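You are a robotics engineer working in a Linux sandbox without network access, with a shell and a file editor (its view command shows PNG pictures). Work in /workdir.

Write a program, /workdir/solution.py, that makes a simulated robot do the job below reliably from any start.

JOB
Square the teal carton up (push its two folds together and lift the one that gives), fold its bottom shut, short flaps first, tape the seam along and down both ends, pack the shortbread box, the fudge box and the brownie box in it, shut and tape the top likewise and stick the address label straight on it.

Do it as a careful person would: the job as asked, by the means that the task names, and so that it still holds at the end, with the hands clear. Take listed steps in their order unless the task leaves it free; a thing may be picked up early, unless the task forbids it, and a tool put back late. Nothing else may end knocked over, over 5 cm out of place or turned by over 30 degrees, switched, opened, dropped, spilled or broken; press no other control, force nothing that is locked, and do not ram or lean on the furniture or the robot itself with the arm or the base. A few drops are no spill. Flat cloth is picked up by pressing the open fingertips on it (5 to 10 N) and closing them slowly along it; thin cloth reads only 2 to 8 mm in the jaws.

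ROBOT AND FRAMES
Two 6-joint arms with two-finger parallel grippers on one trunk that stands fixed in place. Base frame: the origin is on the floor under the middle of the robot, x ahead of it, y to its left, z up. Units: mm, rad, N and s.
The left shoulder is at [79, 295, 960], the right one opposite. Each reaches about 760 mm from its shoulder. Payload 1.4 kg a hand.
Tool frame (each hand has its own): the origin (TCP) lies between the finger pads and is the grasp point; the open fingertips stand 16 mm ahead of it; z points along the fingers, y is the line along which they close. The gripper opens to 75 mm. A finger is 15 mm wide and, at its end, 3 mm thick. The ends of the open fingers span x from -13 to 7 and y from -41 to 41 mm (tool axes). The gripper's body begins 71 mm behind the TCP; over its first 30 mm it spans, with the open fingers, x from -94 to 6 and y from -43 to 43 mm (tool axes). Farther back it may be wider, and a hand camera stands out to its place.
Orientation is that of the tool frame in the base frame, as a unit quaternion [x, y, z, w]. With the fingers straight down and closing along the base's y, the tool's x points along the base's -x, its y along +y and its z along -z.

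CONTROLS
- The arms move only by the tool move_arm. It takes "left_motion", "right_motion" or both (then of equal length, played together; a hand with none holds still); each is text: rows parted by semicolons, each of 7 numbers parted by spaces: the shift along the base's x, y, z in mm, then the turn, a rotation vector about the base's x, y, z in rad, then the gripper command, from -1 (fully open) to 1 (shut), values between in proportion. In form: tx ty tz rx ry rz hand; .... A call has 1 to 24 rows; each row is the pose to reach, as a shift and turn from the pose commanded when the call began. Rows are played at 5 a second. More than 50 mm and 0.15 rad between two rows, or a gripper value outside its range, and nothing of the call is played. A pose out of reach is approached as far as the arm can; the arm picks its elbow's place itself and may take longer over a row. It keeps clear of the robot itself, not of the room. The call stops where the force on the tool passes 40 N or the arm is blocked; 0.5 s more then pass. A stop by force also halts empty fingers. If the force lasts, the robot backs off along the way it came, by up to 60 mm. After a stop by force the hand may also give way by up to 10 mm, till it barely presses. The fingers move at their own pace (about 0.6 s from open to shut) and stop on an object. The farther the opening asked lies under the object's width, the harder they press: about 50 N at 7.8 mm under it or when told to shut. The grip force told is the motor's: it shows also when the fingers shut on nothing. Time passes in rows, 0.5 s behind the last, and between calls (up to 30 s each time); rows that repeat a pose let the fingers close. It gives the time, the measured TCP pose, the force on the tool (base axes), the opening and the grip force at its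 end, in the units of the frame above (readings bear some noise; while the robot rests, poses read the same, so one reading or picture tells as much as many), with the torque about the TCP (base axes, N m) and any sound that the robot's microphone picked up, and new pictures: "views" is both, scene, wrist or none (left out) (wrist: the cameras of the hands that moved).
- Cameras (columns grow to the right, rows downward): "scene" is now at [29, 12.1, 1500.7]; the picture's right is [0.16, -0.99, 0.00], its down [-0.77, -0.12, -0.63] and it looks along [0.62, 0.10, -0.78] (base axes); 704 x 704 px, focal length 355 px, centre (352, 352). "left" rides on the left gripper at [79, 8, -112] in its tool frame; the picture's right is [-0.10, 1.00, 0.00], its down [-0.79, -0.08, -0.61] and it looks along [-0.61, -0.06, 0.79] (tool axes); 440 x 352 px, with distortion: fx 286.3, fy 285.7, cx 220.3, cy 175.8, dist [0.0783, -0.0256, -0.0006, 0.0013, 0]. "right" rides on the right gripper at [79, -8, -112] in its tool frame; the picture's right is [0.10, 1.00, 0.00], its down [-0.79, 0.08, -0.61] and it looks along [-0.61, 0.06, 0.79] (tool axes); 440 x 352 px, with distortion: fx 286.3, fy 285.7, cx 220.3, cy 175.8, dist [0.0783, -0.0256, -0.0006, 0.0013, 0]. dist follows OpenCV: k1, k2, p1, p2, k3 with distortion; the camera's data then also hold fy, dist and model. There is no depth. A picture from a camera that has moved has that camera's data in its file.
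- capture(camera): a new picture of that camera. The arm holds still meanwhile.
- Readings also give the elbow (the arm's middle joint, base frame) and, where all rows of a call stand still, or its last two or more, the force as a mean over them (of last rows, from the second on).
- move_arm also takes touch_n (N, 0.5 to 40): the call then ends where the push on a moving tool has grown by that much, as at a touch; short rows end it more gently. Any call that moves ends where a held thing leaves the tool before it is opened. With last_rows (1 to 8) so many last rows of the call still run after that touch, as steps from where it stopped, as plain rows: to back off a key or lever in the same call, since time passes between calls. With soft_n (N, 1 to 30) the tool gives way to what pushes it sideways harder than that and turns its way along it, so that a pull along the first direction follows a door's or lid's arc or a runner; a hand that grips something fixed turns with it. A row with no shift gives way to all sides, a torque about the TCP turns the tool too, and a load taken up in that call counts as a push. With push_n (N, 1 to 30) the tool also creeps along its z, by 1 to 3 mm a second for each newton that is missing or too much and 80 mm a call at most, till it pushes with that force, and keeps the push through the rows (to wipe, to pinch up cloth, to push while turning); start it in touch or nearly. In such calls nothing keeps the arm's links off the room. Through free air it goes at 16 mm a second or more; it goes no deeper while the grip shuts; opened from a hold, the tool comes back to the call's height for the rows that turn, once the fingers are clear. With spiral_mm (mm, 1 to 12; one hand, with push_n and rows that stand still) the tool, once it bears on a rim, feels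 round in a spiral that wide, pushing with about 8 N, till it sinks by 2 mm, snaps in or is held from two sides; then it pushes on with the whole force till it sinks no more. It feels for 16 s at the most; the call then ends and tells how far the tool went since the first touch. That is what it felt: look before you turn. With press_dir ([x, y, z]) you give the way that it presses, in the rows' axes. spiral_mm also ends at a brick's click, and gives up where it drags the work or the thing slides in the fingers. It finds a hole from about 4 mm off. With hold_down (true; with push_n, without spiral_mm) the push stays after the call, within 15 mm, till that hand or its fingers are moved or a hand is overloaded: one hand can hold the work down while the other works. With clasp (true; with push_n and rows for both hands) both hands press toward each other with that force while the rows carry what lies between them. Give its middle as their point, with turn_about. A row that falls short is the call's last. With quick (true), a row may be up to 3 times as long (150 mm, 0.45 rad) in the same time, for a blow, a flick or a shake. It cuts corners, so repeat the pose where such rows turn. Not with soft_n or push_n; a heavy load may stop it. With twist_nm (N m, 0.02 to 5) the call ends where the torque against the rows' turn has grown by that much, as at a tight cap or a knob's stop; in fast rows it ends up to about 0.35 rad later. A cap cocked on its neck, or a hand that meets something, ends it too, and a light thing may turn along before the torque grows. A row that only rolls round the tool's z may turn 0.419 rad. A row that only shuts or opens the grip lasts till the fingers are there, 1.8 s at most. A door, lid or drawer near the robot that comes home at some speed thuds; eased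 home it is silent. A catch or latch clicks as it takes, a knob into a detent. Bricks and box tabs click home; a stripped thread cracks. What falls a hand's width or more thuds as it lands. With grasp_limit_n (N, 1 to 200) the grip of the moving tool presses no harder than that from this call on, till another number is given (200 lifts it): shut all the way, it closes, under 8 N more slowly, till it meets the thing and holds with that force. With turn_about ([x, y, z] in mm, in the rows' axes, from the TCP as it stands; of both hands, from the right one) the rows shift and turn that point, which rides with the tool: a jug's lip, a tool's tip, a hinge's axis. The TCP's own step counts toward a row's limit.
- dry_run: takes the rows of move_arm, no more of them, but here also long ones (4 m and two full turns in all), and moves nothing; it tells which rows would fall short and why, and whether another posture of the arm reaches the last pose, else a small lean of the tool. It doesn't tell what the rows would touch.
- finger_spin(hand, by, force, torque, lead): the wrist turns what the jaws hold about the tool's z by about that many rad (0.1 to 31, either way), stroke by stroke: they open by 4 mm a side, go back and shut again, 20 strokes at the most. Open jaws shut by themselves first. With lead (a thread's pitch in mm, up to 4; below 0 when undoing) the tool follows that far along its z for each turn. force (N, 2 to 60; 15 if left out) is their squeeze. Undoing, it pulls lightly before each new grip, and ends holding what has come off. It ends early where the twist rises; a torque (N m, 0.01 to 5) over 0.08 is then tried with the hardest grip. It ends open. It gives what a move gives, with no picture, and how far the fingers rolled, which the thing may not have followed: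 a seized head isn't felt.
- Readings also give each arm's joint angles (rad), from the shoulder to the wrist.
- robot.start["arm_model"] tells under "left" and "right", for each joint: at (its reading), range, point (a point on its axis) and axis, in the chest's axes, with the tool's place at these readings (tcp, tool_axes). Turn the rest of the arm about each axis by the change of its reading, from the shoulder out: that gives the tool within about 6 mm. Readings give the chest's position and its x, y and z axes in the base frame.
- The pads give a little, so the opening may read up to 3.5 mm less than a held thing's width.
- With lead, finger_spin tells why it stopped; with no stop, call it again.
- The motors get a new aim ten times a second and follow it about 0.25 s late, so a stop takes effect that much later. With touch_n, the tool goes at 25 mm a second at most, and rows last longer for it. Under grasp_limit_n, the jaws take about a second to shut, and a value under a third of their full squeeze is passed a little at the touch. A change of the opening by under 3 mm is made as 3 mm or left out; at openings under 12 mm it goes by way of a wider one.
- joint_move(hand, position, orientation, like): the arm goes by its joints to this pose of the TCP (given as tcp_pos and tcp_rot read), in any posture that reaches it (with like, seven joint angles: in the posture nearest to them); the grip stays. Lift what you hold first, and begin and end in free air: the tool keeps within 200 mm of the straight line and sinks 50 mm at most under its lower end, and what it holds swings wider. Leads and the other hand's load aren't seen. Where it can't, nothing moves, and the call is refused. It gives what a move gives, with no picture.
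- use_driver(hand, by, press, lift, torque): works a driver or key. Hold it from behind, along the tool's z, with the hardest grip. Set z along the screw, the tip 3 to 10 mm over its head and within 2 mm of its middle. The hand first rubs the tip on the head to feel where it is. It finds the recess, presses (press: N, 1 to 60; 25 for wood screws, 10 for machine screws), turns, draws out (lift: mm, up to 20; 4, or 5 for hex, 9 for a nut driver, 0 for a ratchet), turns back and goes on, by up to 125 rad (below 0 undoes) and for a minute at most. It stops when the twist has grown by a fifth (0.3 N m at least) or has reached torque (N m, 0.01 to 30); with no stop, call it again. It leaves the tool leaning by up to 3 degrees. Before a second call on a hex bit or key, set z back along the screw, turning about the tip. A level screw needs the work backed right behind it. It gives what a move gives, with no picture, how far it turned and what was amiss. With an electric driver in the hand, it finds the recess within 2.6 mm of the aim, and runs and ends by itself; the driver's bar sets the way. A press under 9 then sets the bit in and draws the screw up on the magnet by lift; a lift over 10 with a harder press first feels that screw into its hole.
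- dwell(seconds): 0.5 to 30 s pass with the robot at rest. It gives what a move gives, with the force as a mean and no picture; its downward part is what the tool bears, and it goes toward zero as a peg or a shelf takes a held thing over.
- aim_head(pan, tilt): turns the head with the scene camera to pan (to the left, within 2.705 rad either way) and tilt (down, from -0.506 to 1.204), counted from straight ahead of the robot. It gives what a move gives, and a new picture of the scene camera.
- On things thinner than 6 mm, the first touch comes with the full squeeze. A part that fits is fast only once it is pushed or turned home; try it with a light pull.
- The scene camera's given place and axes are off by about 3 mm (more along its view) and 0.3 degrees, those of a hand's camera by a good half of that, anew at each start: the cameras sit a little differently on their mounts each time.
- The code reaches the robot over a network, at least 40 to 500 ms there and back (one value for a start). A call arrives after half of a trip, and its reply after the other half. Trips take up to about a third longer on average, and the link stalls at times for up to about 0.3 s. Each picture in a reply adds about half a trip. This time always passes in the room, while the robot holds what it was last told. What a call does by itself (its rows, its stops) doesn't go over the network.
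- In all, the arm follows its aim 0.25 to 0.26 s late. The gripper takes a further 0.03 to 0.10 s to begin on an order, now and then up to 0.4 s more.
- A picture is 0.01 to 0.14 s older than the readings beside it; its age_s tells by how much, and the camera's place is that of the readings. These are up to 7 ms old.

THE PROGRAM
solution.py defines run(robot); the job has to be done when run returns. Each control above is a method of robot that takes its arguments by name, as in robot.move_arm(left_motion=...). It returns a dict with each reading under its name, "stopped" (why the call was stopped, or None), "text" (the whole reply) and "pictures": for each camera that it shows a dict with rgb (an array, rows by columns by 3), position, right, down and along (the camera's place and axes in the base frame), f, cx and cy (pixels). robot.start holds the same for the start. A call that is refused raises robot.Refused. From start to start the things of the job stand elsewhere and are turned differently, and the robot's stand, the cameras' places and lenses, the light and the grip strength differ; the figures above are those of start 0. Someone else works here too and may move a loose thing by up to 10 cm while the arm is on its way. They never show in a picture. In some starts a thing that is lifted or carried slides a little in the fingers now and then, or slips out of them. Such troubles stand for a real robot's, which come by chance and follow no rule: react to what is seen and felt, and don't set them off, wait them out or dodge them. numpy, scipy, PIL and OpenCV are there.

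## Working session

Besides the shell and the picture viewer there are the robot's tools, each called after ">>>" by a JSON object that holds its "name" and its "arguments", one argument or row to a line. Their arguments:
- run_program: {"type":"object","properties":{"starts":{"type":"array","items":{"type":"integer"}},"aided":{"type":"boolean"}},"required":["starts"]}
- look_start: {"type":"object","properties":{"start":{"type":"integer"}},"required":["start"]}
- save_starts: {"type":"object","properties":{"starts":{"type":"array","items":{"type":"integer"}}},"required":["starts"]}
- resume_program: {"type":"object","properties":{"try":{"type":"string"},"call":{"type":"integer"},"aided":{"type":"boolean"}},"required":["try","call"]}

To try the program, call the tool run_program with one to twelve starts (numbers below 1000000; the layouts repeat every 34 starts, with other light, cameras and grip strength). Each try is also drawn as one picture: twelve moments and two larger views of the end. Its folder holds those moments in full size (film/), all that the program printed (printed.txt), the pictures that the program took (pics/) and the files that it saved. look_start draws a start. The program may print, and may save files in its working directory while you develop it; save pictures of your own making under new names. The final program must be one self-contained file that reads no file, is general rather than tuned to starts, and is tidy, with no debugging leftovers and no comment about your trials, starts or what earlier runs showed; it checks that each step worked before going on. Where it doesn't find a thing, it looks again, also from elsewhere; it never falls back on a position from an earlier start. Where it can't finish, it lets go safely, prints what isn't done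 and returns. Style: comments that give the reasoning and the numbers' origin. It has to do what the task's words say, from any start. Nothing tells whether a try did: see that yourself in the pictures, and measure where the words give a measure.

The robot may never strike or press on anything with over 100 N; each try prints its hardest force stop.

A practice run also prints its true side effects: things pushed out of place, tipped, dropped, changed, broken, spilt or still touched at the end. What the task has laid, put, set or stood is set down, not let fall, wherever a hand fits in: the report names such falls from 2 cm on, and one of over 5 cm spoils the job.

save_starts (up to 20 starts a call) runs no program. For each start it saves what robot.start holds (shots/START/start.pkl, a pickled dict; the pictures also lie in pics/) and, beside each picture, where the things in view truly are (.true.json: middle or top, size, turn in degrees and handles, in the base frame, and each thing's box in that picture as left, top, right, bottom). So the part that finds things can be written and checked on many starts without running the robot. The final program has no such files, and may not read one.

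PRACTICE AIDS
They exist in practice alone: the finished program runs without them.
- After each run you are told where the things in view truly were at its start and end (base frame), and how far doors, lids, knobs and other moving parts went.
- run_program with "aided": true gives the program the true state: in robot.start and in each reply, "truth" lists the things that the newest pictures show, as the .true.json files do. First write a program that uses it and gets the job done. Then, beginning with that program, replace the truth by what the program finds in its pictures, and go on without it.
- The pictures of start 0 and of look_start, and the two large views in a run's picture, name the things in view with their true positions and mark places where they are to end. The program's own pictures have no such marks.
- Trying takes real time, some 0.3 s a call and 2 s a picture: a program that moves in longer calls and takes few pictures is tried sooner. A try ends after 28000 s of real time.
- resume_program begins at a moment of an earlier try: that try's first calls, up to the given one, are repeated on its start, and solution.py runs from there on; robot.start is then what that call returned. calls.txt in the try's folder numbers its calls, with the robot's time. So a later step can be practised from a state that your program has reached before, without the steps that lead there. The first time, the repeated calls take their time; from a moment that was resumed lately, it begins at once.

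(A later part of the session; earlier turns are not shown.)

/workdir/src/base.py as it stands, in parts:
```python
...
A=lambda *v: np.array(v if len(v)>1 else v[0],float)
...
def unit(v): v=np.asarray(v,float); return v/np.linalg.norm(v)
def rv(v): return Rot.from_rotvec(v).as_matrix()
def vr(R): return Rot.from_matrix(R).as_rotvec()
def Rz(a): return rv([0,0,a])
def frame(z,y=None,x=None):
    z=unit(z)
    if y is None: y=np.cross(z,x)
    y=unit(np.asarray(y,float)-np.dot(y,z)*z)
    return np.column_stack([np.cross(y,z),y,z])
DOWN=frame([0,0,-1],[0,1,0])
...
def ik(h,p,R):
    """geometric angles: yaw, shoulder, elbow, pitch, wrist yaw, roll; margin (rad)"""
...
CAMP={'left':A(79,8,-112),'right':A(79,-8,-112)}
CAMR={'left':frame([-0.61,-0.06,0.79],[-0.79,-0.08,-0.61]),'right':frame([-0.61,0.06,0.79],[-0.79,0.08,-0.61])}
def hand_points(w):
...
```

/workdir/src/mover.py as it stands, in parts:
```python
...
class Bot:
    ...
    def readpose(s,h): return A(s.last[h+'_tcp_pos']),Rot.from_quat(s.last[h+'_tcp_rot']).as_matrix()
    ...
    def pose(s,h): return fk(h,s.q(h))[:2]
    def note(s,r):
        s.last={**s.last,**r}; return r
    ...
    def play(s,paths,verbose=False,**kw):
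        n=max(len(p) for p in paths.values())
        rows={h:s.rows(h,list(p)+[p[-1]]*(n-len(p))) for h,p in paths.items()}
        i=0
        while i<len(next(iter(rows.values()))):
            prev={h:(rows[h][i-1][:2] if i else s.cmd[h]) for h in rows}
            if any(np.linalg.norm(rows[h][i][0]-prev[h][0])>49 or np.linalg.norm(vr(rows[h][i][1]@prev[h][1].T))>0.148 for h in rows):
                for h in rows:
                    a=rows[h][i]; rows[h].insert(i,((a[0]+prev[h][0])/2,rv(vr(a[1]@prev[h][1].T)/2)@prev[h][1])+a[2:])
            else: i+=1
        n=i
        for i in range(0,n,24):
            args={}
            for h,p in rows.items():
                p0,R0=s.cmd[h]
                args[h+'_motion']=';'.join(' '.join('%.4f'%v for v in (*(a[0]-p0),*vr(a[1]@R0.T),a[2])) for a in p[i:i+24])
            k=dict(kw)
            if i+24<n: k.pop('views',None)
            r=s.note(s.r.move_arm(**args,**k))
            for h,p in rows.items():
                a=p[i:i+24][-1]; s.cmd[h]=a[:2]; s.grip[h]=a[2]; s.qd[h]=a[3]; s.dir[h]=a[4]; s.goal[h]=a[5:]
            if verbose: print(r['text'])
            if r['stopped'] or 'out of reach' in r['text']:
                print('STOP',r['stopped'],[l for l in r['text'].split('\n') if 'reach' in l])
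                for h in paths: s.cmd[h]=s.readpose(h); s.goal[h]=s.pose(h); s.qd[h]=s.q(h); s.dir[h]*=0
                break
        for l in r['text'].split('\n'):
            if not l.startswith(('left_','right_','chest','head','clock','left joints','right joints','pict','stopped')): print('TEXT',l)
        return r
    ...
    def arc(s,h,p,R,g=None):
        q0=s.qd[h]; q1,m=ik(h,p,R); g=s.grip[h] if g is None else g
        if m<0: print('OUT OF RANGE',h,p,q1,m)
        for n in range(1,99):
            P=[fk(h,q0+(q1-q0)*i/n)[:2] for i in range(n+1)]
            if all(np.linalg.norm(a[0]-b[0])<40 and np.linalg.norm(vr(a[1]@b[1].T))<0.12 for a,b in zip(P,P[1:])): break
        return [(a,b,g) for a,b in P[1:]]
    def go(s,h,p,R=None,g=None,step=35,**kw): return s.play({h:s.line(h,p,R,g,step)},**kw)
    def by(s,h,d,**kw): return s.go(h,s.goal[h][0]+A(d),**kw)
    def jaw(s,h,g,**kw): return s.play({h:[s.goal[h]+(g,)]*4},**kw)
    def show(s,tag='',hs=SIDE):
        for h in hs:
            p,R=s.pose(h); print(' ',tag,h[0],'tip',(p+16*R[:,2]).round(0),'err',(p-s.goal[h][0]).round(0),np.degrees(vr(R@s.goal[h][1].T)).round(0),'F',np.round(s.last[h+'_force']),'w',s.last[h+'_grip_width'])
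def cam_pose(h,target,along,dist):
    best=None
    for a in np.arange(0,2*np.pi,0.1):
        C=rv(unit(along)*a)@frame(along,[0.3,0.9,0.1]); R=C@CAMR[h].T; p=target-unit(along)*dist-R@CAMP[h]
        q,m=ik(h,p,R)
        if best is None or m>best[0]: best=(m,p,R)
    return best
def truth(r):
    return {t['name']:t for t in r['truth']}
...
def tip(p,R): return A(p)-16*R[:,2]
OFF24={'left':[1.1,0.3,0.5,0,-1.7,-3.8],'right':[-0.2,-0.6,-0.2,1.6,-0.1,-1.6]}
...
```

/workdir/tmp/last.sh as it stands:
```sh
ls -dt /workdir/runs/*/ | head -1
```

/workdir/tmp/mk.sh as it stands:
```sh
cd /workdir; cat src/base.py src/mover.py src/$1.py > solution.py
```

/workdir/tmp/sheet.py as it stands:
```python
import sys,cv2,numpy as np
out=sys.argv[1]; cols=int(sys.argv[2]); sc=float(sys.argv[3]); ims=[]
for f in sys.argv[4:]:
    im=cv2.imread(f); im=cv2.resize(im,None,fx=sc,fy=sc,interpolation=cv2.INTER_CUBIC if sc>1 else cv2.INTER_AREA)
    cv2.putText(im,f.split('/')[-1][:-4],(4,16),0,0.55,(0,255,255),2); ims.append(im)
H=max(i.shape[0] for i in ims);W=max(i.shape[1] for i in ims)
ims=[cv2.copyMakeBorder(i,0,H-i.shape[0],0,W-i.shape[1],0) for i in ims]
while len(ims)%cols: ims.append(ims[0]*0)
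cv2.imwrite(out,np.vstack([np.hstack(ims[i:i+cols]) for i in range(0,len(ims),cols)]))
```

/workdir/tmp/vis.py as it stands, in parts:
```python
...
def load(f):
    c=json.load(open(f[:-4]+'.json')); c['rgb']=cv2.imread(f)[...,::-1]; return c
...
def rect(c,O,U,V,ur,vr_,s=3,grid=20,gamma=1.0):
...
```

View /workdir/tmp/s.png

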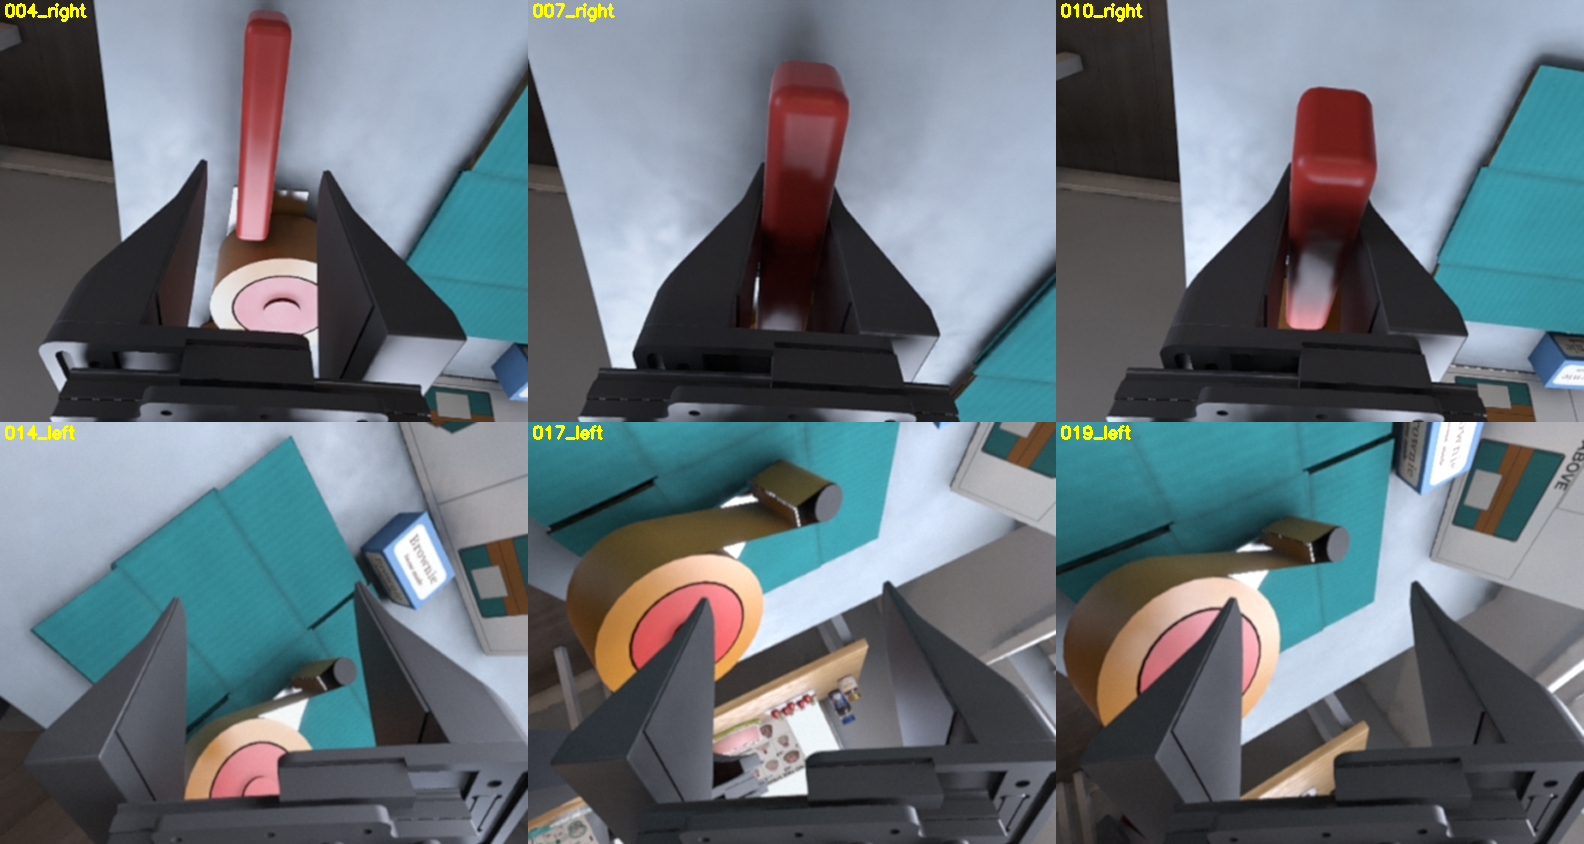

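```bash
cd /workdir; python3 - <<'EOF'
import re
s=open('src/mover.py').read()
s=s.replace("if not l.startswith(('left_'","if not l.startswith(('stops so far','left_'")
open('src/mover.py','w').write(s)
EOF
cat > src/e5.py <<'EOF'
def gun(b,tag=''):
    r=b.note(b.r.capture(camera='scene')); t=truth(r).get('red tape gun'); print(tag,t and (t['centre'],t['yaw'],t['tilt'],t['handles'])); return t
def run(robot):
    b=Bot(robot,OFF24)
    R0=Rz(np.radians(5))@DOWN
    b.play({'right':b.arc('right',A(300,-480,900),R0,g=-0.3)})
    for lam,u,z in ((30,50,746),(45,50,748),(55,50,752)):
        t=gun(b); G=Rz(np.radians(t['yaw'])); H=A(t['handles'][0])
        R=G@rv([0,-np.radians(lam),0])@DOWN
        p=tip(H+G@A(u,0,z-769),R); print(lam,ik('right',p,R))
        b.go('right',p+A(0,0,70),R); b.go('right',p,R,step=15); b.show('down',['right'])
        b.jaw('right',1); b.show('grip',['right']); b.note(robot.capture(camera='right'))
        path=[(p+A(0,0,d),R,1,A(0,0,4*min(1,d/10+.5))) for d in (0,5,10,20,35,50,70,90,90)]
        b.play({'right':path}); b.show('lift',['right']); print(b.last['right_ft_torque']); gun(b,'up')
        robot.dwell(seconds=10); gun(b,'10s'); b.note(robot.capture(camera='right'))
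        b.play({'right':path[::-1]+[(p,R,1)]}); b.jaw('right',-0.3); b.by('right',(0,0,70)); b.go('right',A(300,-480,900),R0)
EOF
tmp/mk.sh e5
```

```text
(no output)
```

>>> {"name": "run_program", "arguments": {
  "starts": [24],
  "aided": true
}}

```text
start 24: the program ran to its end; ended at 85 s after 43 calls; force stops 0; side effects: none; picture: runs/015_start24/film.png
truly, at the start (base frame, mm): teal carton middle [475.0, -55.0, 742.0], turned -90.0 degrees; shortbread box middle [335.0, 226.0, 759.0], turned 105.0 degrees; teal carton inside top [430.0, -55.0, 818.0], turned -90.0 degrees; fudge box middle [483.0, 241.0, 756.0], turned 157.0 degrees; brownie box middle [641.0, -105.0, 758.0], turned -86.0 degrees; address label middle [593.0, 195.0, 815.0], turned -90.0 degrees; teal carton back bottom flap middle [386.0, -205.0, 751.0], turned to 0.0 degrees (shut 90.0, open 0.0); teal carton front bottom flap middle [386.0, -55.0, 742.0], turned to 0.0 degrees (shut 90.0, open 0.0); teal carton left bottom flap middle [390.0, -25.0, 748.0], turned to 0.0 degrees (shut 90.0, open 0.0); teal carton back wall middle [475.0, -205.0, 751.0], turned to 178.0 degrees (shut 90.0, open 0.0); swirl lollipop middle [448.0, 408.0, 779.0], turned -90.0 degrees; peppermint stick middle [401.0, 408.0, 772.0], turned 0.0 degrees; teal carton left wall middle [475.0, -25.0, 748.0], turned to 2.0 degrees (shut 90.0, open 0.0); teal carton back top flap middle [564.0, -205.0, 751.0], turned to 0.0 degrees (shut 90.0, open 0.0); green-dotted tree biscuit middle [555.0, 386.0, 783.0], turned 0.0 degrees; label feeder middle [631.0, 195.0, 777.0], turned -90.0 degrees
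truly, at the end (base frame, mm): teal carton middle [475.0, -55.0, 742.0], turned -90.0 degrees; shortbread box middle [335.0, 226.0, 759.0], turned 105.0 degrees; teal carton inside top [430.0, -55.0, 818.0], turned -90.0 degrees; fudge box middle [483.0, 241.0, 756.0], turned 157.0 degrees; brownie box middle [641.0, -105.0, 758.0], turned -86.0 degrees; address label middle [593.0, 195.0, 815.0], turned -90.0 degrees; red tape gun middle [500.0, -415.0, 769.0], turned 3.0 degrees; swirl lollipop middle [448.0, 408.0, 779.0], turned -90.0 degrees; peppermint stick middle [401.0, 408.0, 772.0], turned 0.0 degrees; teal carton right bottom flap middle [390.0, -235.0, 744.0], turned to -0.0 degrees (shut 90.0, open 0.0); teal carton left bottom flap middle [390.0, -25.0, 748.0], turned to 0.0 degrees (shut 90.0, open 0.0); teal carton back bottom flap middle [386.0, -205.0, 751.0], turned to 0.0 degrees (shut 90.0, open 0.0); teal carton left wall middle [475.0, -25.0, 748.0], turned to 2.0 degrees (shut 90.0, open 0.0); teal carton front bottom flap middle [386.0, -55.0, 742.0], turned to 0.0 degrees (shut 90.0, open 0.0); teal carton right wall middle [475.0, -235.0, 744.0], turned to 2.0 degrees (shut 90.0, open 0.0); green-dotted tree biscuit middle [555.0, 386.0, 783.0], turned 0.0 degrees
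truly, parts that move: teal carton back bottom flap turns from 90 (shut) to 0 (open) degrees: 0 at the start, 0 to 0 on the way, 0 at the end; teal carton front bottom flap turns from 90 (shut) to 0 (open) degrees: 0 at the start, 0 to 0 on the way, 0 at the end; teal carton left bottom flap turns from 90 (shut) to 0 (open) degrees: 0 at the start, 0 to 0 on the way, 0 at the end; teal carton back wall turns from 90 (shut) to 0 (open) degrees: 178 at the start, 178 to 178 on the way, 178 at the end; teal carton left wall turns from 90 (shut) to 0 (open) degrees: 2 at the start, 2 to 2 on the way, 2 at the end; teal carton back top flap turns from 90 (shut) to 0 (open) degrees: 0 at the start, 0 to 0 on the way, 0 at the end; teal carton right wall turns from 90 (shut) to 0 (open) degrees: 2 at the start, 2 to 2 on the way, 2 at the end; teal carton right top flap turns from 90 (shut) to 0 (open) degrees: -0 at the start, -0 to -0 on the way, -0 at the end
 ([504.0, -428.0, 769.0], 5.0, 0, [[412.0, -453.0, 769.0]])
30 (array([-0.41,  0.62,  2.  ,  0.05,  0.24, -0.44]), np.float64(1.0548932211537783))
  down r tip [ 462. -449.  750.] err [ 0. -1.  4.] [ 0. -0.  0.] F [-2.  1.  4.] w 49.0
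  grip r tip [ 462. -450.  749.] err [-0. -1.  3.] [ 0. -0. -0.] F [-0.  0.  5.] w 22.0
  lift r tip [ 456. -445.  830.] err [-5.  3. -6.] [1. 2. 0.] F [ 1. -1. -7.] w 21.8
[-0.09, 0.19, 0.01]
up ([498.0, -423.0, 845.0], 4.0, 3, [[406.0, -447.0, 849.0]])
10s ([499.0, -423.0, 847.0], 4.0, 3, [[407.0, -447.0, 851.0]])
 ([503.0, -424.0, 769.0], 4.0, 0, [[411.0, -448.0, 769.0]])
45 (array([-0.46,  0.57,  2.28, -0.42,  0.37, -0.39]), np.float64(0.7753913840429996))
  down r tip [ 462. -444.  750.] err [1. 1. 2.] [-0. -0.  0.] F [-2. -1.  6.] w 48.8
  grip r tip [ 464. -447.  751.] err [ 3. -2.  2.] [-1. -1. -0.] F [-1. -1.  4.] w 21.8
  lift r tip [ 456. -441.  833.] err [-5.  4. -4.] [ 0.  1. -0.] F [-1. -1. -8.] w 21.8
[-0.21, 0.18, 0.02]
up ([495.0, -418.0, 848.0], 3.0, 3, [[403.0, -441.0, 852.0]])
10s ([496.0, -418.0, 849.0], 3.0, 3, [[403.0, -441.0, 853.0]])
 ([502.0, -421.0, 769.0], 4.0, 0, [[409.0, -444.0, 769.0]])
55 (array([-0.5 ,  0.61,  2.43, -0.77,  0.46, -0.35]), np.float64(0.6244801498465011))
  down r tip [ 459. -438.  752.] err [-0.  2. -0.] [0. 0. 0.] F [-4.  2.  5.] w 48.8
  grip r tip [ 460. -441.  752.] err [ 1. -0. -0.] [-0. -0. -0.] F [-3. -0.  1.] w 21.8
  lift r tip [ 454. -436.  836.] err [-5.  4. -6.] [ 1.  2. -0.] F [ 0. -0. -9.] w 21.8
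[-0.11, 0.25, -0.03]
up ([496.0, -413.0, 849.0], 3.0, 3, [[404.0, -435.0, 852.0]])
10s ([497.0, -413.0, 850.0], 3.0, 3, [[405.0, -436.0, 853.0]])
```

```bash
cd /workdir; cat > src/e5.py <<'EOF'
def run(robot):
    b=Bot(robot,OFF24); out=[]
    b.play({'right':b.arc('right',A(330,-400,950),DOWN,g=-1)})
    for tgt,al,d in (((610,-420,795),[0.0,0,-1],170),((530,-430,795),[0.0,0,-1],260),((610,-420,770),[0.2,-0.7,-0.7],200),((610,-420,770),[0.3,0.5,-0.8],200)):
        best=None
        for a in np.arange(0,2*np.pi,0.1):
            C=rv(unit(al)*a)@frame(al,[0.3,0.9,0.1]); R=C@rv([-0.3,0,0])@CAMR['right'].T; p=A(tgt)-unit(al)*d-R@CAMP['right']
            q,m=ik('right',p,R)
            if (p+hand_points(75)@R.T)[:,2].min()<810: continue
            if best is None or m>best[0]: best=(m,p,R)
        if best is None or best[0]<0: print('no',tgt); continue
        m,p,R=best; print(m,p)
        b.play({'right':b.arc('right',p+A(0,0,30),R)}); b.go('right',p,R); r=b.note(robot.capture(camera='right'))
        out.append((r['pictures']['right'],b.pose('right'),b.readpose('right'))); b.by('right',(0,0,40))
    pickle.dump(out,open('views.pkl','wb'))
EOF
tmp/mk.sh e5
```

```text
(no output)
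```

>>> {"name": "run_program", "arguments": {
  "starts": [24]
}}

```text
start 24: the program ran to its end; ended at 28 s after 19 calls; force stops 0; side effects: none; picture: runs/016_start24/film.png
truly, at the start (base frame, mm): teal carton middle [475.0, -55.0, 742.0], turned -90.0 degrees; shortbread box middle [335.0, 226.0, 759.0], turned 105.0 degrees; teal carton inside top [430.0, -55.0, 818.0], turned -90.0 degrees; fudge box middle [483.0, 241.0, 756.0], turned 157.0 degrees; brownie box middle [641.0, -105.0, 758.0], turned -86.0 degrees; address label middle [593.0, 195.0, 815.0], turned -90.0 degrees; teal carton back bottom flap middle [386.0, -205.0, 751.0], turned to 0.0 degrees (shut 90.0, open 0.0); teal carton front bottom flap middle [386.0, -55.0, 742.0], turned to 0.0 degrees (shut 90.0, open 0.0); teal carton left bottom flap middle [390.0, -25.0, 748.0], turned to 0.0 degrees (shut 90.0, open 0.0); teal carton back wall middle [475.0, -205.0, 751.0], turned to 178.0 degrees (shut 90.0, open 0.0); swirl lollipop middle [448.0, 408.0, 779.0], turned -90.0 degrees; peppermint stick middle [401.0, 408.0, 772.0], turned 0.0 degrees; teal carton left wall middle [475.0, -25.0, 748.0], turned to 2.0 degrees (shut 90.0, open 0.0); teal carton back top flap middle [564.0, -205.0, 751.0], turned to 0.0 degrees (shut 90.0, open 0.0); green-dotted tree biscuit middle [555.0, 386.0, 783.0], turned 0.0 degrees; label feeder middle [631.0, 195.0, 777.0], turned -90.0 degrees
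truly, at the end (base frame, mm): teal carton middle [475.0, -55.0, 742.0], turned -90.0 degrees; shortbread box middle [335.0, 226.0, 759.0], turned 105.0 degrees; teal carton inside top [430.0, -55.0, 818.0], turned -90.0 degrees; fudge box middle [483.0, 241.0, 756.0], turned 157.0 degrees; brownie box middle [641.0, -105.0, 758.0], turned -86.0 degrees; address label middle [593.0, 195.0, 815.0], turned -90.0 degrees; red tape gun middle [504.0, -428.0, 769.0], turned 5.0 degrees; teal carton right top flap middle [560.0, -235.0, 744.0], turned to -0.0 degrees (shut 90.0, open 0.0); teal carton back top flap middle [564.0, -205.0, 751.0], turned to 0.0 degrees (shut 90.0, open 0.0); teal carton right wall middle [475.0, -235.0, 744.0], turned to 2.0 degrees (shut 90.0, open 0.0); teal carton back wall middle [475.0, -205.0, 751.0], turned to 178.0 degrees (shut 90.0, open 0.0); swirl lollipop middle [448.0, 408.0, 779.0], turned -90.0 degrees; peppermint stick middle [401.0, 408.0, 772.0], turned 0.0 degrees; teal carton left bottom flap middle [390.0, -25.0, 748.0], turned to 0.0 degrees (shut 90.0, open 0.0); teal carton back bottom flap middle [386.0, -205.0, 751.0], turned to 0.0 degrees (shut 90.0, open 0.0); teal carton left wall middle [475.0, -25.0, 748.0], turned to 2.0 degrees (shut 90.0, open 0.0)
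truly, parts that move: teal carton back bottom flap turns from 90 (shut) to 0 (open) degrees: 0 at the start, 0 to 0 on the way, 0 at the end; teal carton front bottom flap turns from 90 (shut) to 0 (open) degrees: 0 at the start, 0 to 0 on the way, 0 at the end; teal carton left bottom flap turns from 90 (shut) to 0 (open) degrees: 0 at the start, 0 to 0 on the way, 0 at the end; teal carton back wall turns from 90 (shut) to 0 (open) degrees: 178 at the start, 178 to 178 on the way, 178 at the end; teal carton left wall turns from 90 (shut) to 0 (open) degrees: 2 at the start, 2 to 2 on the way, 2 at the end; teal carton back top flap turns from 90 (shut) to 0 (open) degrees: 0 at the start, 0 to 0 on the way, 0 at the end; teal carton right top flap turns from 90 (shut) to 0 (open) degrees: -0 at the start, -0 to -0 on the way, -0 at the end; teal carton right bottom flap turns from 90 (shut) to 0 (open) degrees: -0 at the start, -0 to -0 on the way, -0 at the end
0.261032745258449 [ 600.75 -386.37  832.21]
0.33783872451843044 [ 524.16 -395.61  922.21]
0.6074746974857861 [ 593.07 -398.46  840.59]
0.5297822595924118 [ 590.02 -424.44  842.91]
```

```bash
cd /workdir; cat > tmp/g1.py <<'EOF'
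import sys; sys.path.insert(0,'tmp'); exec(open('src/base.py').read()); from vis import *
import glob
d=sorted(glob.glob('runs/016*'))[-1]
V=pickle.load(open(d+'/views.pkl','rb')); ims=[]
def fix(c,pt,pr):
    c=dict(c); M=pt[1]@pr[1].T
    c['position']=pt[0]+M@(A(c['position'])-pr[0])
    for k in('right','down','along'): c[k]=M@A(c[k])
    return c
G=Rz(np.radians(5))
for c,pt,pr in V[:2]:
    ims.append(rect(fix(c,pt,pr),A(412,-453,795),G[:,0],-G[:,1],(20,270),(-110,40),s=3))
top=np.hstack(ims)
bot=np.hstack([cv2.resize(c['rgb'][...,::-1],(750,600),interpolation=cv2.INTER_CUBIC) for c,_,_ in V[2:4]])
cv2.imwrite('tmp/s.png',np.vstack([top,bot]))
EOF
python3 tmp/g1.py
```

```text
(no output)
```

View /workdir/tmp/s.png

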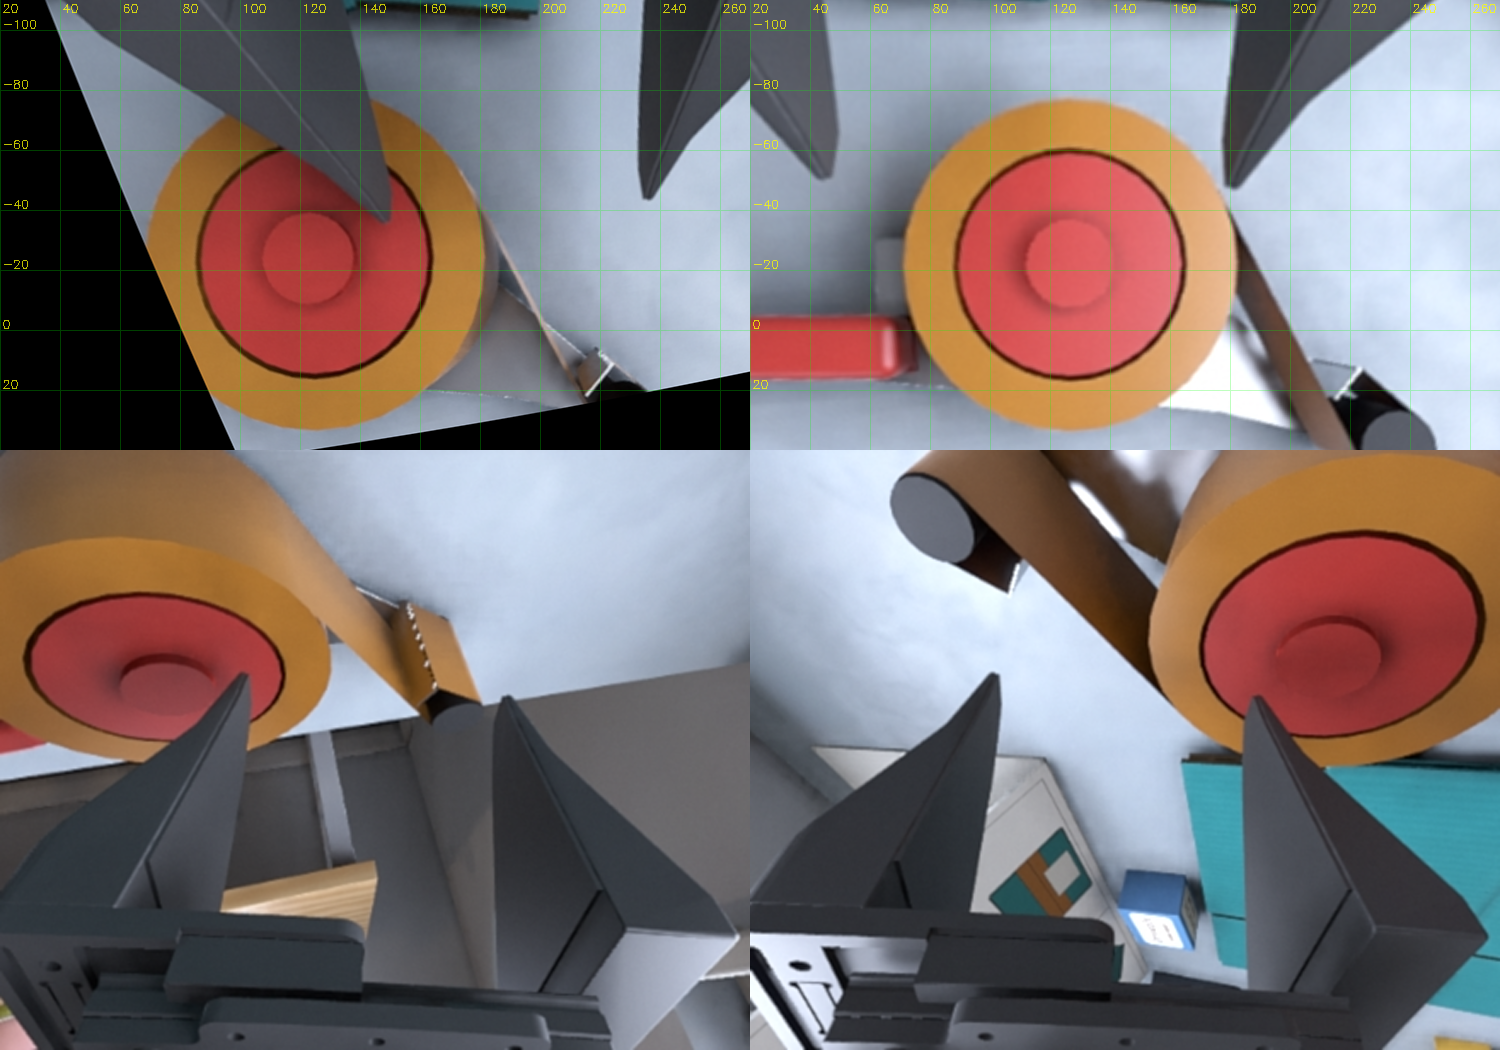

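```bash
cd /workdir; cat > src/gun.py <<'EOF'
LAM=np.radians(35)
GT=rv([0,-LAM,0])@DOWN
GP=A(-235+50,29,-20)-16*GT[:,2]
def gunframe(n,t,beta):
    w=np.cross(n,t); u=-n*np.cos(beta)+t*np.sin(beta)
    return np.column_stack([u,np.cross(w,u),w])
def hold(c,G,F=A(0,0,0)): return (c+G@GP,G@GT,1,A(0,0,5)+F)
def roller(b):
    p,R=b.pose('right'); G=R@GT.T; return p-G@GP,G
def pick_gun(b):
    R0=Rz(np.radians(5))@DOWN
    b.play({'right':b.arc('right',A(300,-480,960),R0,g=-0.3)})
    t=truth(b.r.capture(camera='scene'))['red tape gun']; G=Rz(np.radians(t['yaw'])); c=A(t['handles'][0])+G@A(235,-29,0)
    p,R=hold(c,G)[:2]
    b.go('right',p+A(0,0,70),R); b.go('right',p,R,step=15); b.jaw('right',1)
    b.play({'right':[(p+A(0,0,d),R,1,A(0,0,5*min(1,d/10+.5))) for d in (0,5,10,20,35,50,70,100,130,160)]})
    return c,G
def gun_to(b,c,G,F=A(0,0,0),step=20,turn=0.09,**kw):
    p,R=b.goal['right']; G0=R@GT.T; c0=p-G0@GP; w=vr(G@G0.T)
    n=int(max(1,np.ceil(np.linalg.norm(c-c0)/step),np.ceil(np.linalg.norm(w)/turn)))
    return b.play({'right':[hold(c0+(c-c0)*i/n,rv(w*i/n)@G0,F) for i in range(1,n+1)]},**kw)
def gshow(b,tag):
    c,G=roller(b); p,R=b.goal['right']; G0=R@GT.T
    print(tag,'roller',c.round(0),'err',(c-(p-G0@GP)).round(0),np.degrees(vr(G@G0.T)).round(0),'F',np.round(b.last['right_force']),b.last['right_grip_width'])
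def tapes(r):
    for t in r.get('truth',[]):
        if 'tape' in t['name'] or 'strip' in t['name']: print('   ',{k:v for k,v in t.items() if k not in('box','size','foot_top_z')})
EOF
cat > src/e6.py <<'EOF'
def run(robot):
    b=Bot(robot,OFF24)
    c,G=pick_gun(b)
    t=unit([-0.5,1,0]); c0=A(530,-240,764)
    m,p,R=cam_pose('left',c0+60*t,[0.0,-1,-0.6],260); print(m,p)
    G=gunframe(Z,t,-0.3)
    b.play({'right':[a+(A(0,0,5),) for a in b.arc('right',*hold(c0+A(0,0,80),G)[:2],g=1)],'left':b.arc('left',p,R)}); gshow(b,'over')
    def look(tag):
        gshow(b,tag); r=b.note(robot.capture(camera='left')); r=b.note(robot.capture(camera='scene')); tapes(r)
    look('over')
    gun_to(b,c0+5*Z,G,step=10); gun_to(b,c0,G,-6*Z); look('press')
    gun_to(b,c0+80*t,G,-6*Z,step=8); look('pulled')
    gun_to(b,c0+100*t+30*Z,G,step=8); look('lifted')
    for be in (0.3,0.7,1.1):
        gun_to(b,c0+100*t+30*Z,gunframe(Z,t,be)); look(be)
    gun_to(b,c0+110*t+80*Z,gunframe(Z,t,be)); look(be)
EOF
cat > tmp/mk.sh <<'EOF'
cd /workdir; cat src/base.py src/mover.py src/gun.py $(for f in "$@"; do echo src/$f.py; done) > solution.py
EOF
tmp/mk.sh e6
```

```text
(no output)
```

>>> {"name": "run_program", "arguments": {
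  "starts": [24],
  "aided": true
}}

```text
start 24: the program ran to its end; ended at 25 s after 31 calls; force stops 0; side effects: none; picture: runs/017_start24/film.png
truly, at the start (base frame, mm): teal carton middle [475.0, -55.0, 742.0], turned -90.0 degrees; shortbread box middle [335.0, 226.0, 759.0], turned 105.0 degrees; teal carton inside top [430.0, -55.0, 818.0], turned -90.0 degrees; fudge box middle [483.0, 241.0, 756.0], turned 157.0 degrees; brownie box middle [641.0, -105.0, 758.0], turned -86.0 degrees; address label middle [593.0, 195.0, 815.0], turned -90.0 degrees; teal carton back bottom flap middle [386.0, -205.0, 751.0], turned to 0.0 degrees (shut 90.0, open 0.0); teal carton front bottom flap middle [386.0, -55.0, 742.0], turned to 0.0 degrees (shut 90.0, open 0.0); teal carton left bottom flap middle [390.0, -25.0, 748.0], turned to 0.0 degrees (shut 90.0, open 0.0); teal carton back wall middle [475.0, -205.0, 751.0], turned to 178.0 degrees (shut 90.0, open 0.0); swirl lollipop middle [448.0, 408.0, 779.0], turned -90.0 degrees; peppermint stick middle [401.0, 408.0, 772.0], turned 0.0 degrees; teal carton left wall middle [475.0, -25.0, 748.0], turned to 2.0 degrees (shut 90.0, open 0.0); teal carton back top flap middle [564.0, -205.0, 751.0], turned to 0.0 degrees (shut 90.0, open 0.0); green-dotted tree biscuit middle [555.0, 386.0, 783.0], turned 0.0 degrees; label feeder middle [631.0, 195.0, 777.0], turned -90.0 degrees
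truly, at the end (base frame, mm): shortbread box middle [335.0, 226.0, 759.0], turned 105.0 degrees; teal carton inside top [430.0, -55.0, 818.0], turned -90.0 degrees; fudge box middle [483.0, 241.0, 756.0], turned 157.0 degrees; brownie box middle [641.0, -105.0, 758.0], turned -86.0 degrees; address label middle [593.0, 195.0, 815.0], turned -90.0 degrees; teal carton left wall middle [475.0, -25.0, 748.0], turned to 2.0 degrees (shut 90.0, open 0.0); teal carton front top flap middle [564.0, -55.0, 742.0], turned to 0.0 degrees (shut 90.0, open 0.0); teal carton left top flap middle [560.0, -25.0, 748.0], turned to 0.0 degrees (shut 90.0, open 0.0); teal carton front bottom flap middle [386.0, -55.0, 742.0], turned to 0.0 degrees (shut 90.0, open 0.0); teal carton left bottom flap middle [390.0, -25.0, 748.0], turned to 0.0 degrees (shut 90.0, open 0.0); teal carton back wall middle [475.0, -205.0, 751.0], turned to 178.0 degrees (shut 90.0, open 0.0); teal carton back top flap middle [564.0, -205.0, 751.0], turned to 0.0 degrees (shut 90.0, open 0.0); teal carton back bottom flap middle [386.0, -205.0, 751.0], turned to 0.0 degrees (shut 90.0, open 0.0); carton leaflet middle [789.0, -80.0, 873.0], turned -90.0 degrees; label feeder middle [631.0, 195.0, 777.0], turned -90.0 degrees; red tape gun middle [501.0, -428.0, 769.0], turned 6.0 degrees
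truly, parts that move: teal carton back bottom flap turns from 90 (shut) to 0 (open) degrees: 0 at the start, 0 to 0 on the way, 0 at the end; teal carton front bottom flap turns from 90 (shut) to 0 (open) degrees: 0 at the start, 0 to 0 on the way, 0 at the end; teal carton left bottom flap turns from 90 (shut) to 0 (open) degrees: 0 at the start, 0 to 0 on the way, 0 at the end; teal carton back wall turns from 90 (shut) to 0 (open) degrees: 178 at the start, 178 to 178 on the way, 178 at the end; teal carton left wall turns from 90 (shut) to 0 (open) degrees: 2 at the start, 2 to 2 on the way, 2 at the end; teal carton back top flap turns from 90 (shut) to 0 (open) degrees: 0 at the start, 0 to 0 on the way, 0 at the end; teal carton front top flap turns from 90 (shut) to 0 (open) degrees: 0 at the start, 0 to 0 on the way, 0 at the end; teal carton left top flap turns from 90 (shut) to 0 (open) degrees: 0 at the start, 0 to 0 on the way, 0 at the end
un', 'centre': [501.0, -428.0, 769.0], 'yaw': 6.0, 'tilt': 0, 'handles': [[410.0, -455.0, 769.0]]}
JOINT LIMIT right [ 542.18 -237.72 1123.38] [-0.05 -0.02  1.99 -0.03  0.29  2.09]
JOINT LIMIT right [ 544.07 -239.67 1128.23] [-0.05 -0.01  1.95  0.04  0.32  2.16]
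JOINT LIMIT right [ 546.4  -242.42 1131.82] [-0.07  0.01  1.9   0.1   0.35  2.22]
JOINT LIMIT right [ 549.11 -245.88 1134.08] [-0.08  0.03  1.85  0.16  0.39  2.28]
JOINT LIMIT right [ 552.12 -249.95 1134.93] [-0.1   0.05  1.81  0.22  0.43  2.35]
JOINT LIMIT right [ 555.36 -254.53 1134.33] [-0.11  0.07  1.78  0.26  0.47  2.4 ]
JOINT LIMIT right [ 558.74 -259.52 1132.22] [-0.13  0.1   1.74  0.3   0.51  2.46]
JOINT LIMIT right [ 562.18 -264.81 1128.58] [-0.15  0.13  1.72  0.33  0.56  2.52]
JOINT LIMIT right [ 565.6  -270.27 1123.39] [-0.17  0.16  1.69  0.36  0.61  2.57]
JOINT LIMIT right [ 568.92 -275.8  1116.64] [-0.19  0.19  1.68  0.38  0.65  2.62]
JOINT LIMIT right [ 572.06 -281.29 1108.34] [-0.2   0.22  1.66  0.39  0.7   2.68]
JOINT LIMIT right [ 574.94 -286.62 1098.51] [-0.22  0.25  1.66  0.4   0.75  2.73]
JOINT LIMIT right [ 577.49 -291.67 1087.18] [-0.24  0.28  1.66  0.4   0.79  2.78]
JOINT LIMIT right [ 579.63 -296.34 1074.4 ] [-0.25  0.31  1.66  0.39  0.84  2.83]
JOINT LIMIT right [ 581.28 -300.52 1060.21] [-0.26  0.35  1.67  0.37  0.89  2.89]
JOINT LIMIT right [ 582.39 -304.11 1044.68] [-0.28  0.38  1.69  0.35  0.93  2.94]
JOINT LIMIT right [ 582.89 -307.   1027.9 ] [-0.29  0.41  1.71  0.31  0.98  3.  ]
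JOINT LIMIT right [ 582.73 -309.11 1009.94] [-0.3   0.45  1.74  0.27  1.02  3.06]
JOINT LIMIT right [ 581.84 -310.34  990.91] [-0.3   0.49  1.77  0.21  1.06  3.13]
JOINT LIMIT right [ 580.18 -310.62  970.91] [-0.31  0.52  1.81  0.14  1.1  -3.08]
JOINT LIMIT right [ 577.72 -309.88  950.05] [-0.31  0.57  1.85  0.06  1.14 -2.99]
JOINT LIMIT right [ 574.42 -308.05  928.45] [-0.31  0.61  1.89 -0.05  1.18 -2.9 ]
JOINT LIMIT right [ 570.25 -305.08  906.23] [-0.31  0.66  1.94 -0.18  1.22 -2.78]
STOP None ['right hand out of reach, approached as far as the arm can: row 1 (row 1: joint 6 at its end (1 is at the shoulder); short by 10.0 mm and 0.052 rad)']
TEXT right hand out of reach, approached as far as the arm can: row 1 (row 1: joint 6 at its end (1 is at the shoulder); short by 10.0 mm and 0.052 rad)
1.1 roller [ 642. -341. 1000.] err [0. 0. 0.] [0. 0. 0.] F [-2.  1. -3.] 0.0
    {'name': 'red tape gun', 'centre': [501.0, -428.0, 769.0], 'yaw': 6.0, 'tilt': 0, 'handles': [[410.0, -455.0, 769.0]]}
```

```bash
cd /workdir; grep -v JOINT $(tmp/last.sh)/printed.txt | cut -c1-200 | head -12; grep -c JOINT $(tmp/last.sh)/printed.txt; head -12 $(tmp/last.sh)/calls.txt | cut -c1-150
```

```text
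STOP stopped in row 9 (right hand): the held thing left the tool; the commanded pose is now the measured one []
0.9268200186512674 [506.46 -78.47 822.97]
OUT OF RANGE right [ 522.89 -210.37 1038.07] [ 0.11 -0.02  2.19 -0.01  0.13  2.7 ] -0.6369821002258913
STOP None ['right hand out of reach, approached as far as the arm can: row 20 (row 20: joint 6 at its end (1 is at the shoulder); short by 3.0 mm and 0.035 rad)']
TEXT right hand out of reach, approached as far as the arm can: row 20 (row 20: joint 6 at its end (1 is at the shoulder); short by 3.0 mm and 0.035 rad)
over roller [ 601. -349.  906.] err [0. 0. 0.] [0. 0. 0.] F [ 7. -1.  3.] 0.0
over roller [ 601. -349.  906.] err [0. 0. 0.] [0. 0. 0.] F [ 7. -1.  3.] 0.0
    {'name': 'red tape gun', 'centre': [501.0, -428.0, 769.0], 'yaw': 6.0, 'tilt': 0, 'handles': [[410.0, -455.0, 769.0]]}
STOP None ['right hand out of reach, approached as far as the arm can: row 1 (row 1: joint 6 at its end (1 is at the shoulder); short by 11.0 mm and 0.052 rad)']
TEXT right hand out of reach, approached as far as the arm can: row 1 (row 1: joint 6 at its end (1 is at the shoulder); short by 11.0 mm and 0.052 rad)
STOP None ['right hand out of reach, approached as far as the arm can: row 1 (row 1: joint 6 at its end (1 is at the shoulder); short by 17.0 mm and 0.07 rad)']
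TEXT right hand out of reach, approached as far as the arm can: row 1 (row 1: joint 6 at its end (1 is at the shoulder); short by 17.0 mm and 0.07 rad)
177
1 2.4 s move_arm
2 2.6 s capture
3 4.5 s move_arm
4 6.1 s move_arm
5 7.7 s move_arm
6 10.6 s move_arm
7 15.2 s move_arm
8 15.3 s capture
9 15.5 s capture
10 16.3 s move_arm
11 17.1 s move_arm
12 17.2 s capture
```

```bash
cd /workdir; cat > tmp/k1.py <<'EOF'
exec(open('src/base.py').read())
def gunframe(n,t,beta):
    w=np.cross(n,t); u=-n*np.cos(beta)+t*np.sin(beta)
    return np.column_stack([u,np.cross(w,u),w])
import itertools
for name,lam,flip in (('n0',0,0),('n20',20,0),('n35',35,0),('n55',55,0),('n65',65,0),('f0',0,1),('f30',30,1)):
    GT=rv([0,-np.radians(lam),0])@DOWN@Rz(np.pi*flip); GP=A(-185,29,-20)-16*GT[:,2]
    res=[]
    for sg,cx,cy in itertools.product(range(-180,180,15),(430,480,530),(-250,-150,-50,50)):
        s=Rz(np.radians(sg))@X; C=A(cx,cy,848); ms=[]
        for pos,psis in ((C-120*s-50*Z,(115,135,160)),(C-120*s,(115,130)),(C+12*Z,(25,45,70,100,120)),(C+120*s,(25,35)),(C+120*s-50*Z,(-20,10,35)),(C+140*s-50*Z,(70,))):
            m=[]
            for psi in psis:
                G=gunframe(Z,s,np.radians(psi-90)); m.append(ik('right',pos+G@GP,G@GT)[1])
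            ms.append(max(m))
        res.append((round(min(ms),2),sg,cx,cy,np.round(ms,2)))
    res.sort(key=lambda r:-r[0]); print(name)
    for r in res[:3]: print('  ',*r)
EOF
python3 tmp/k1.py; d=$(tmp/last.sh); ls $d/film | head -20 | tr '\n' ' '; python3 tmp/sheet.py tmp/s.png 3 1.2 $(ls $d/film/*.png | sed -n 3,8p)
```

```text
n0
   -0.73 -180 430 50 [-0.65 -0.65  0.05 -0.12 -0.41 -0.73]
   -0.73 45 530 -250 [-0.65 -0.43  0.05 -0.12 -0.12 -0.73]
   -0.73 60 480 -250 [-0.68 -0.51  0.05  0.05  0.3  -0.73]
n20
   -0.57 150 480 -150 [-0.47 -0.47  0.11 -0.01 -0.13 -0.57]
   -0.61 135 480 -250 [-0.48 -0.48  0.05 -0.03 -0.17 -0.61]
   -0.62 150 430 -150 [-0.42 -0.42 -0.04 -0.08 -0.21 -0.62]
n35
   -0.69 135 430 -250 [-0.03 -0.03 -0.04 -0.47 -0.12 -0.69]
   -0.8 150 430 -50 [-0.43 -0.43 -0.06 -0.31  0.06 -0.8 ]
   -0.81 120 530 -250 [-0.52 -0.52 -0.06 -0.28  0.12 -0.81]
n55
   -0.71 105 430 -250 [-0.16 -0.21 -0.6  -0.18 -0.32 -0.71]
   -0.78 120 430 -150 [-0.22 -0.27 -0.64 -0.24 -0.44 -0.78]
   -0.83 105 480 -250 [-0.44 -0.44 -0.68 -0.35 -0.54 -0.83]
n65
   -0.64 105 430 -250 [-0.29 -0.29 -0.31 -0.26 -0.17 -0.64]
   -0.7 120 430 -150 [-0.32 -0.32 -0.43 -0.25 -0.25 -0.7 ]
   -1.01 105 480 -250 [-0.36 -1.01 -0.53 -0.33 -0.33 -0.75]
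f0
   0.57 120 530 50 [0.57 0.73 0.84 0.83 0.79 0.76]
   0.49 135 530 50 [0.8  0.87 0.83 0.63 0.49 0.61]
   0.47 120 530 -50 [0.57 0.72 0.75 0.61 0.47 0.56]
f30
   0.49 105 530 -250 [0.67 0.67 1.21 0.49 0.49 1.02]
   0.49 120 530 -50 [0.79 0.61 1.24 0.49 0.49 0.97]
   0.47 135 430 -50 [0.63 0.63 1.1  0.47 0.47 1.02]
00_0s.png 01_3s.png 02_8s.png 03_15s.png 04_15s.png 05_17s.png 06_20s.png 07_21s.png 08_23s.png 09_24s.png 10_25s.png 11_25s.png 
```

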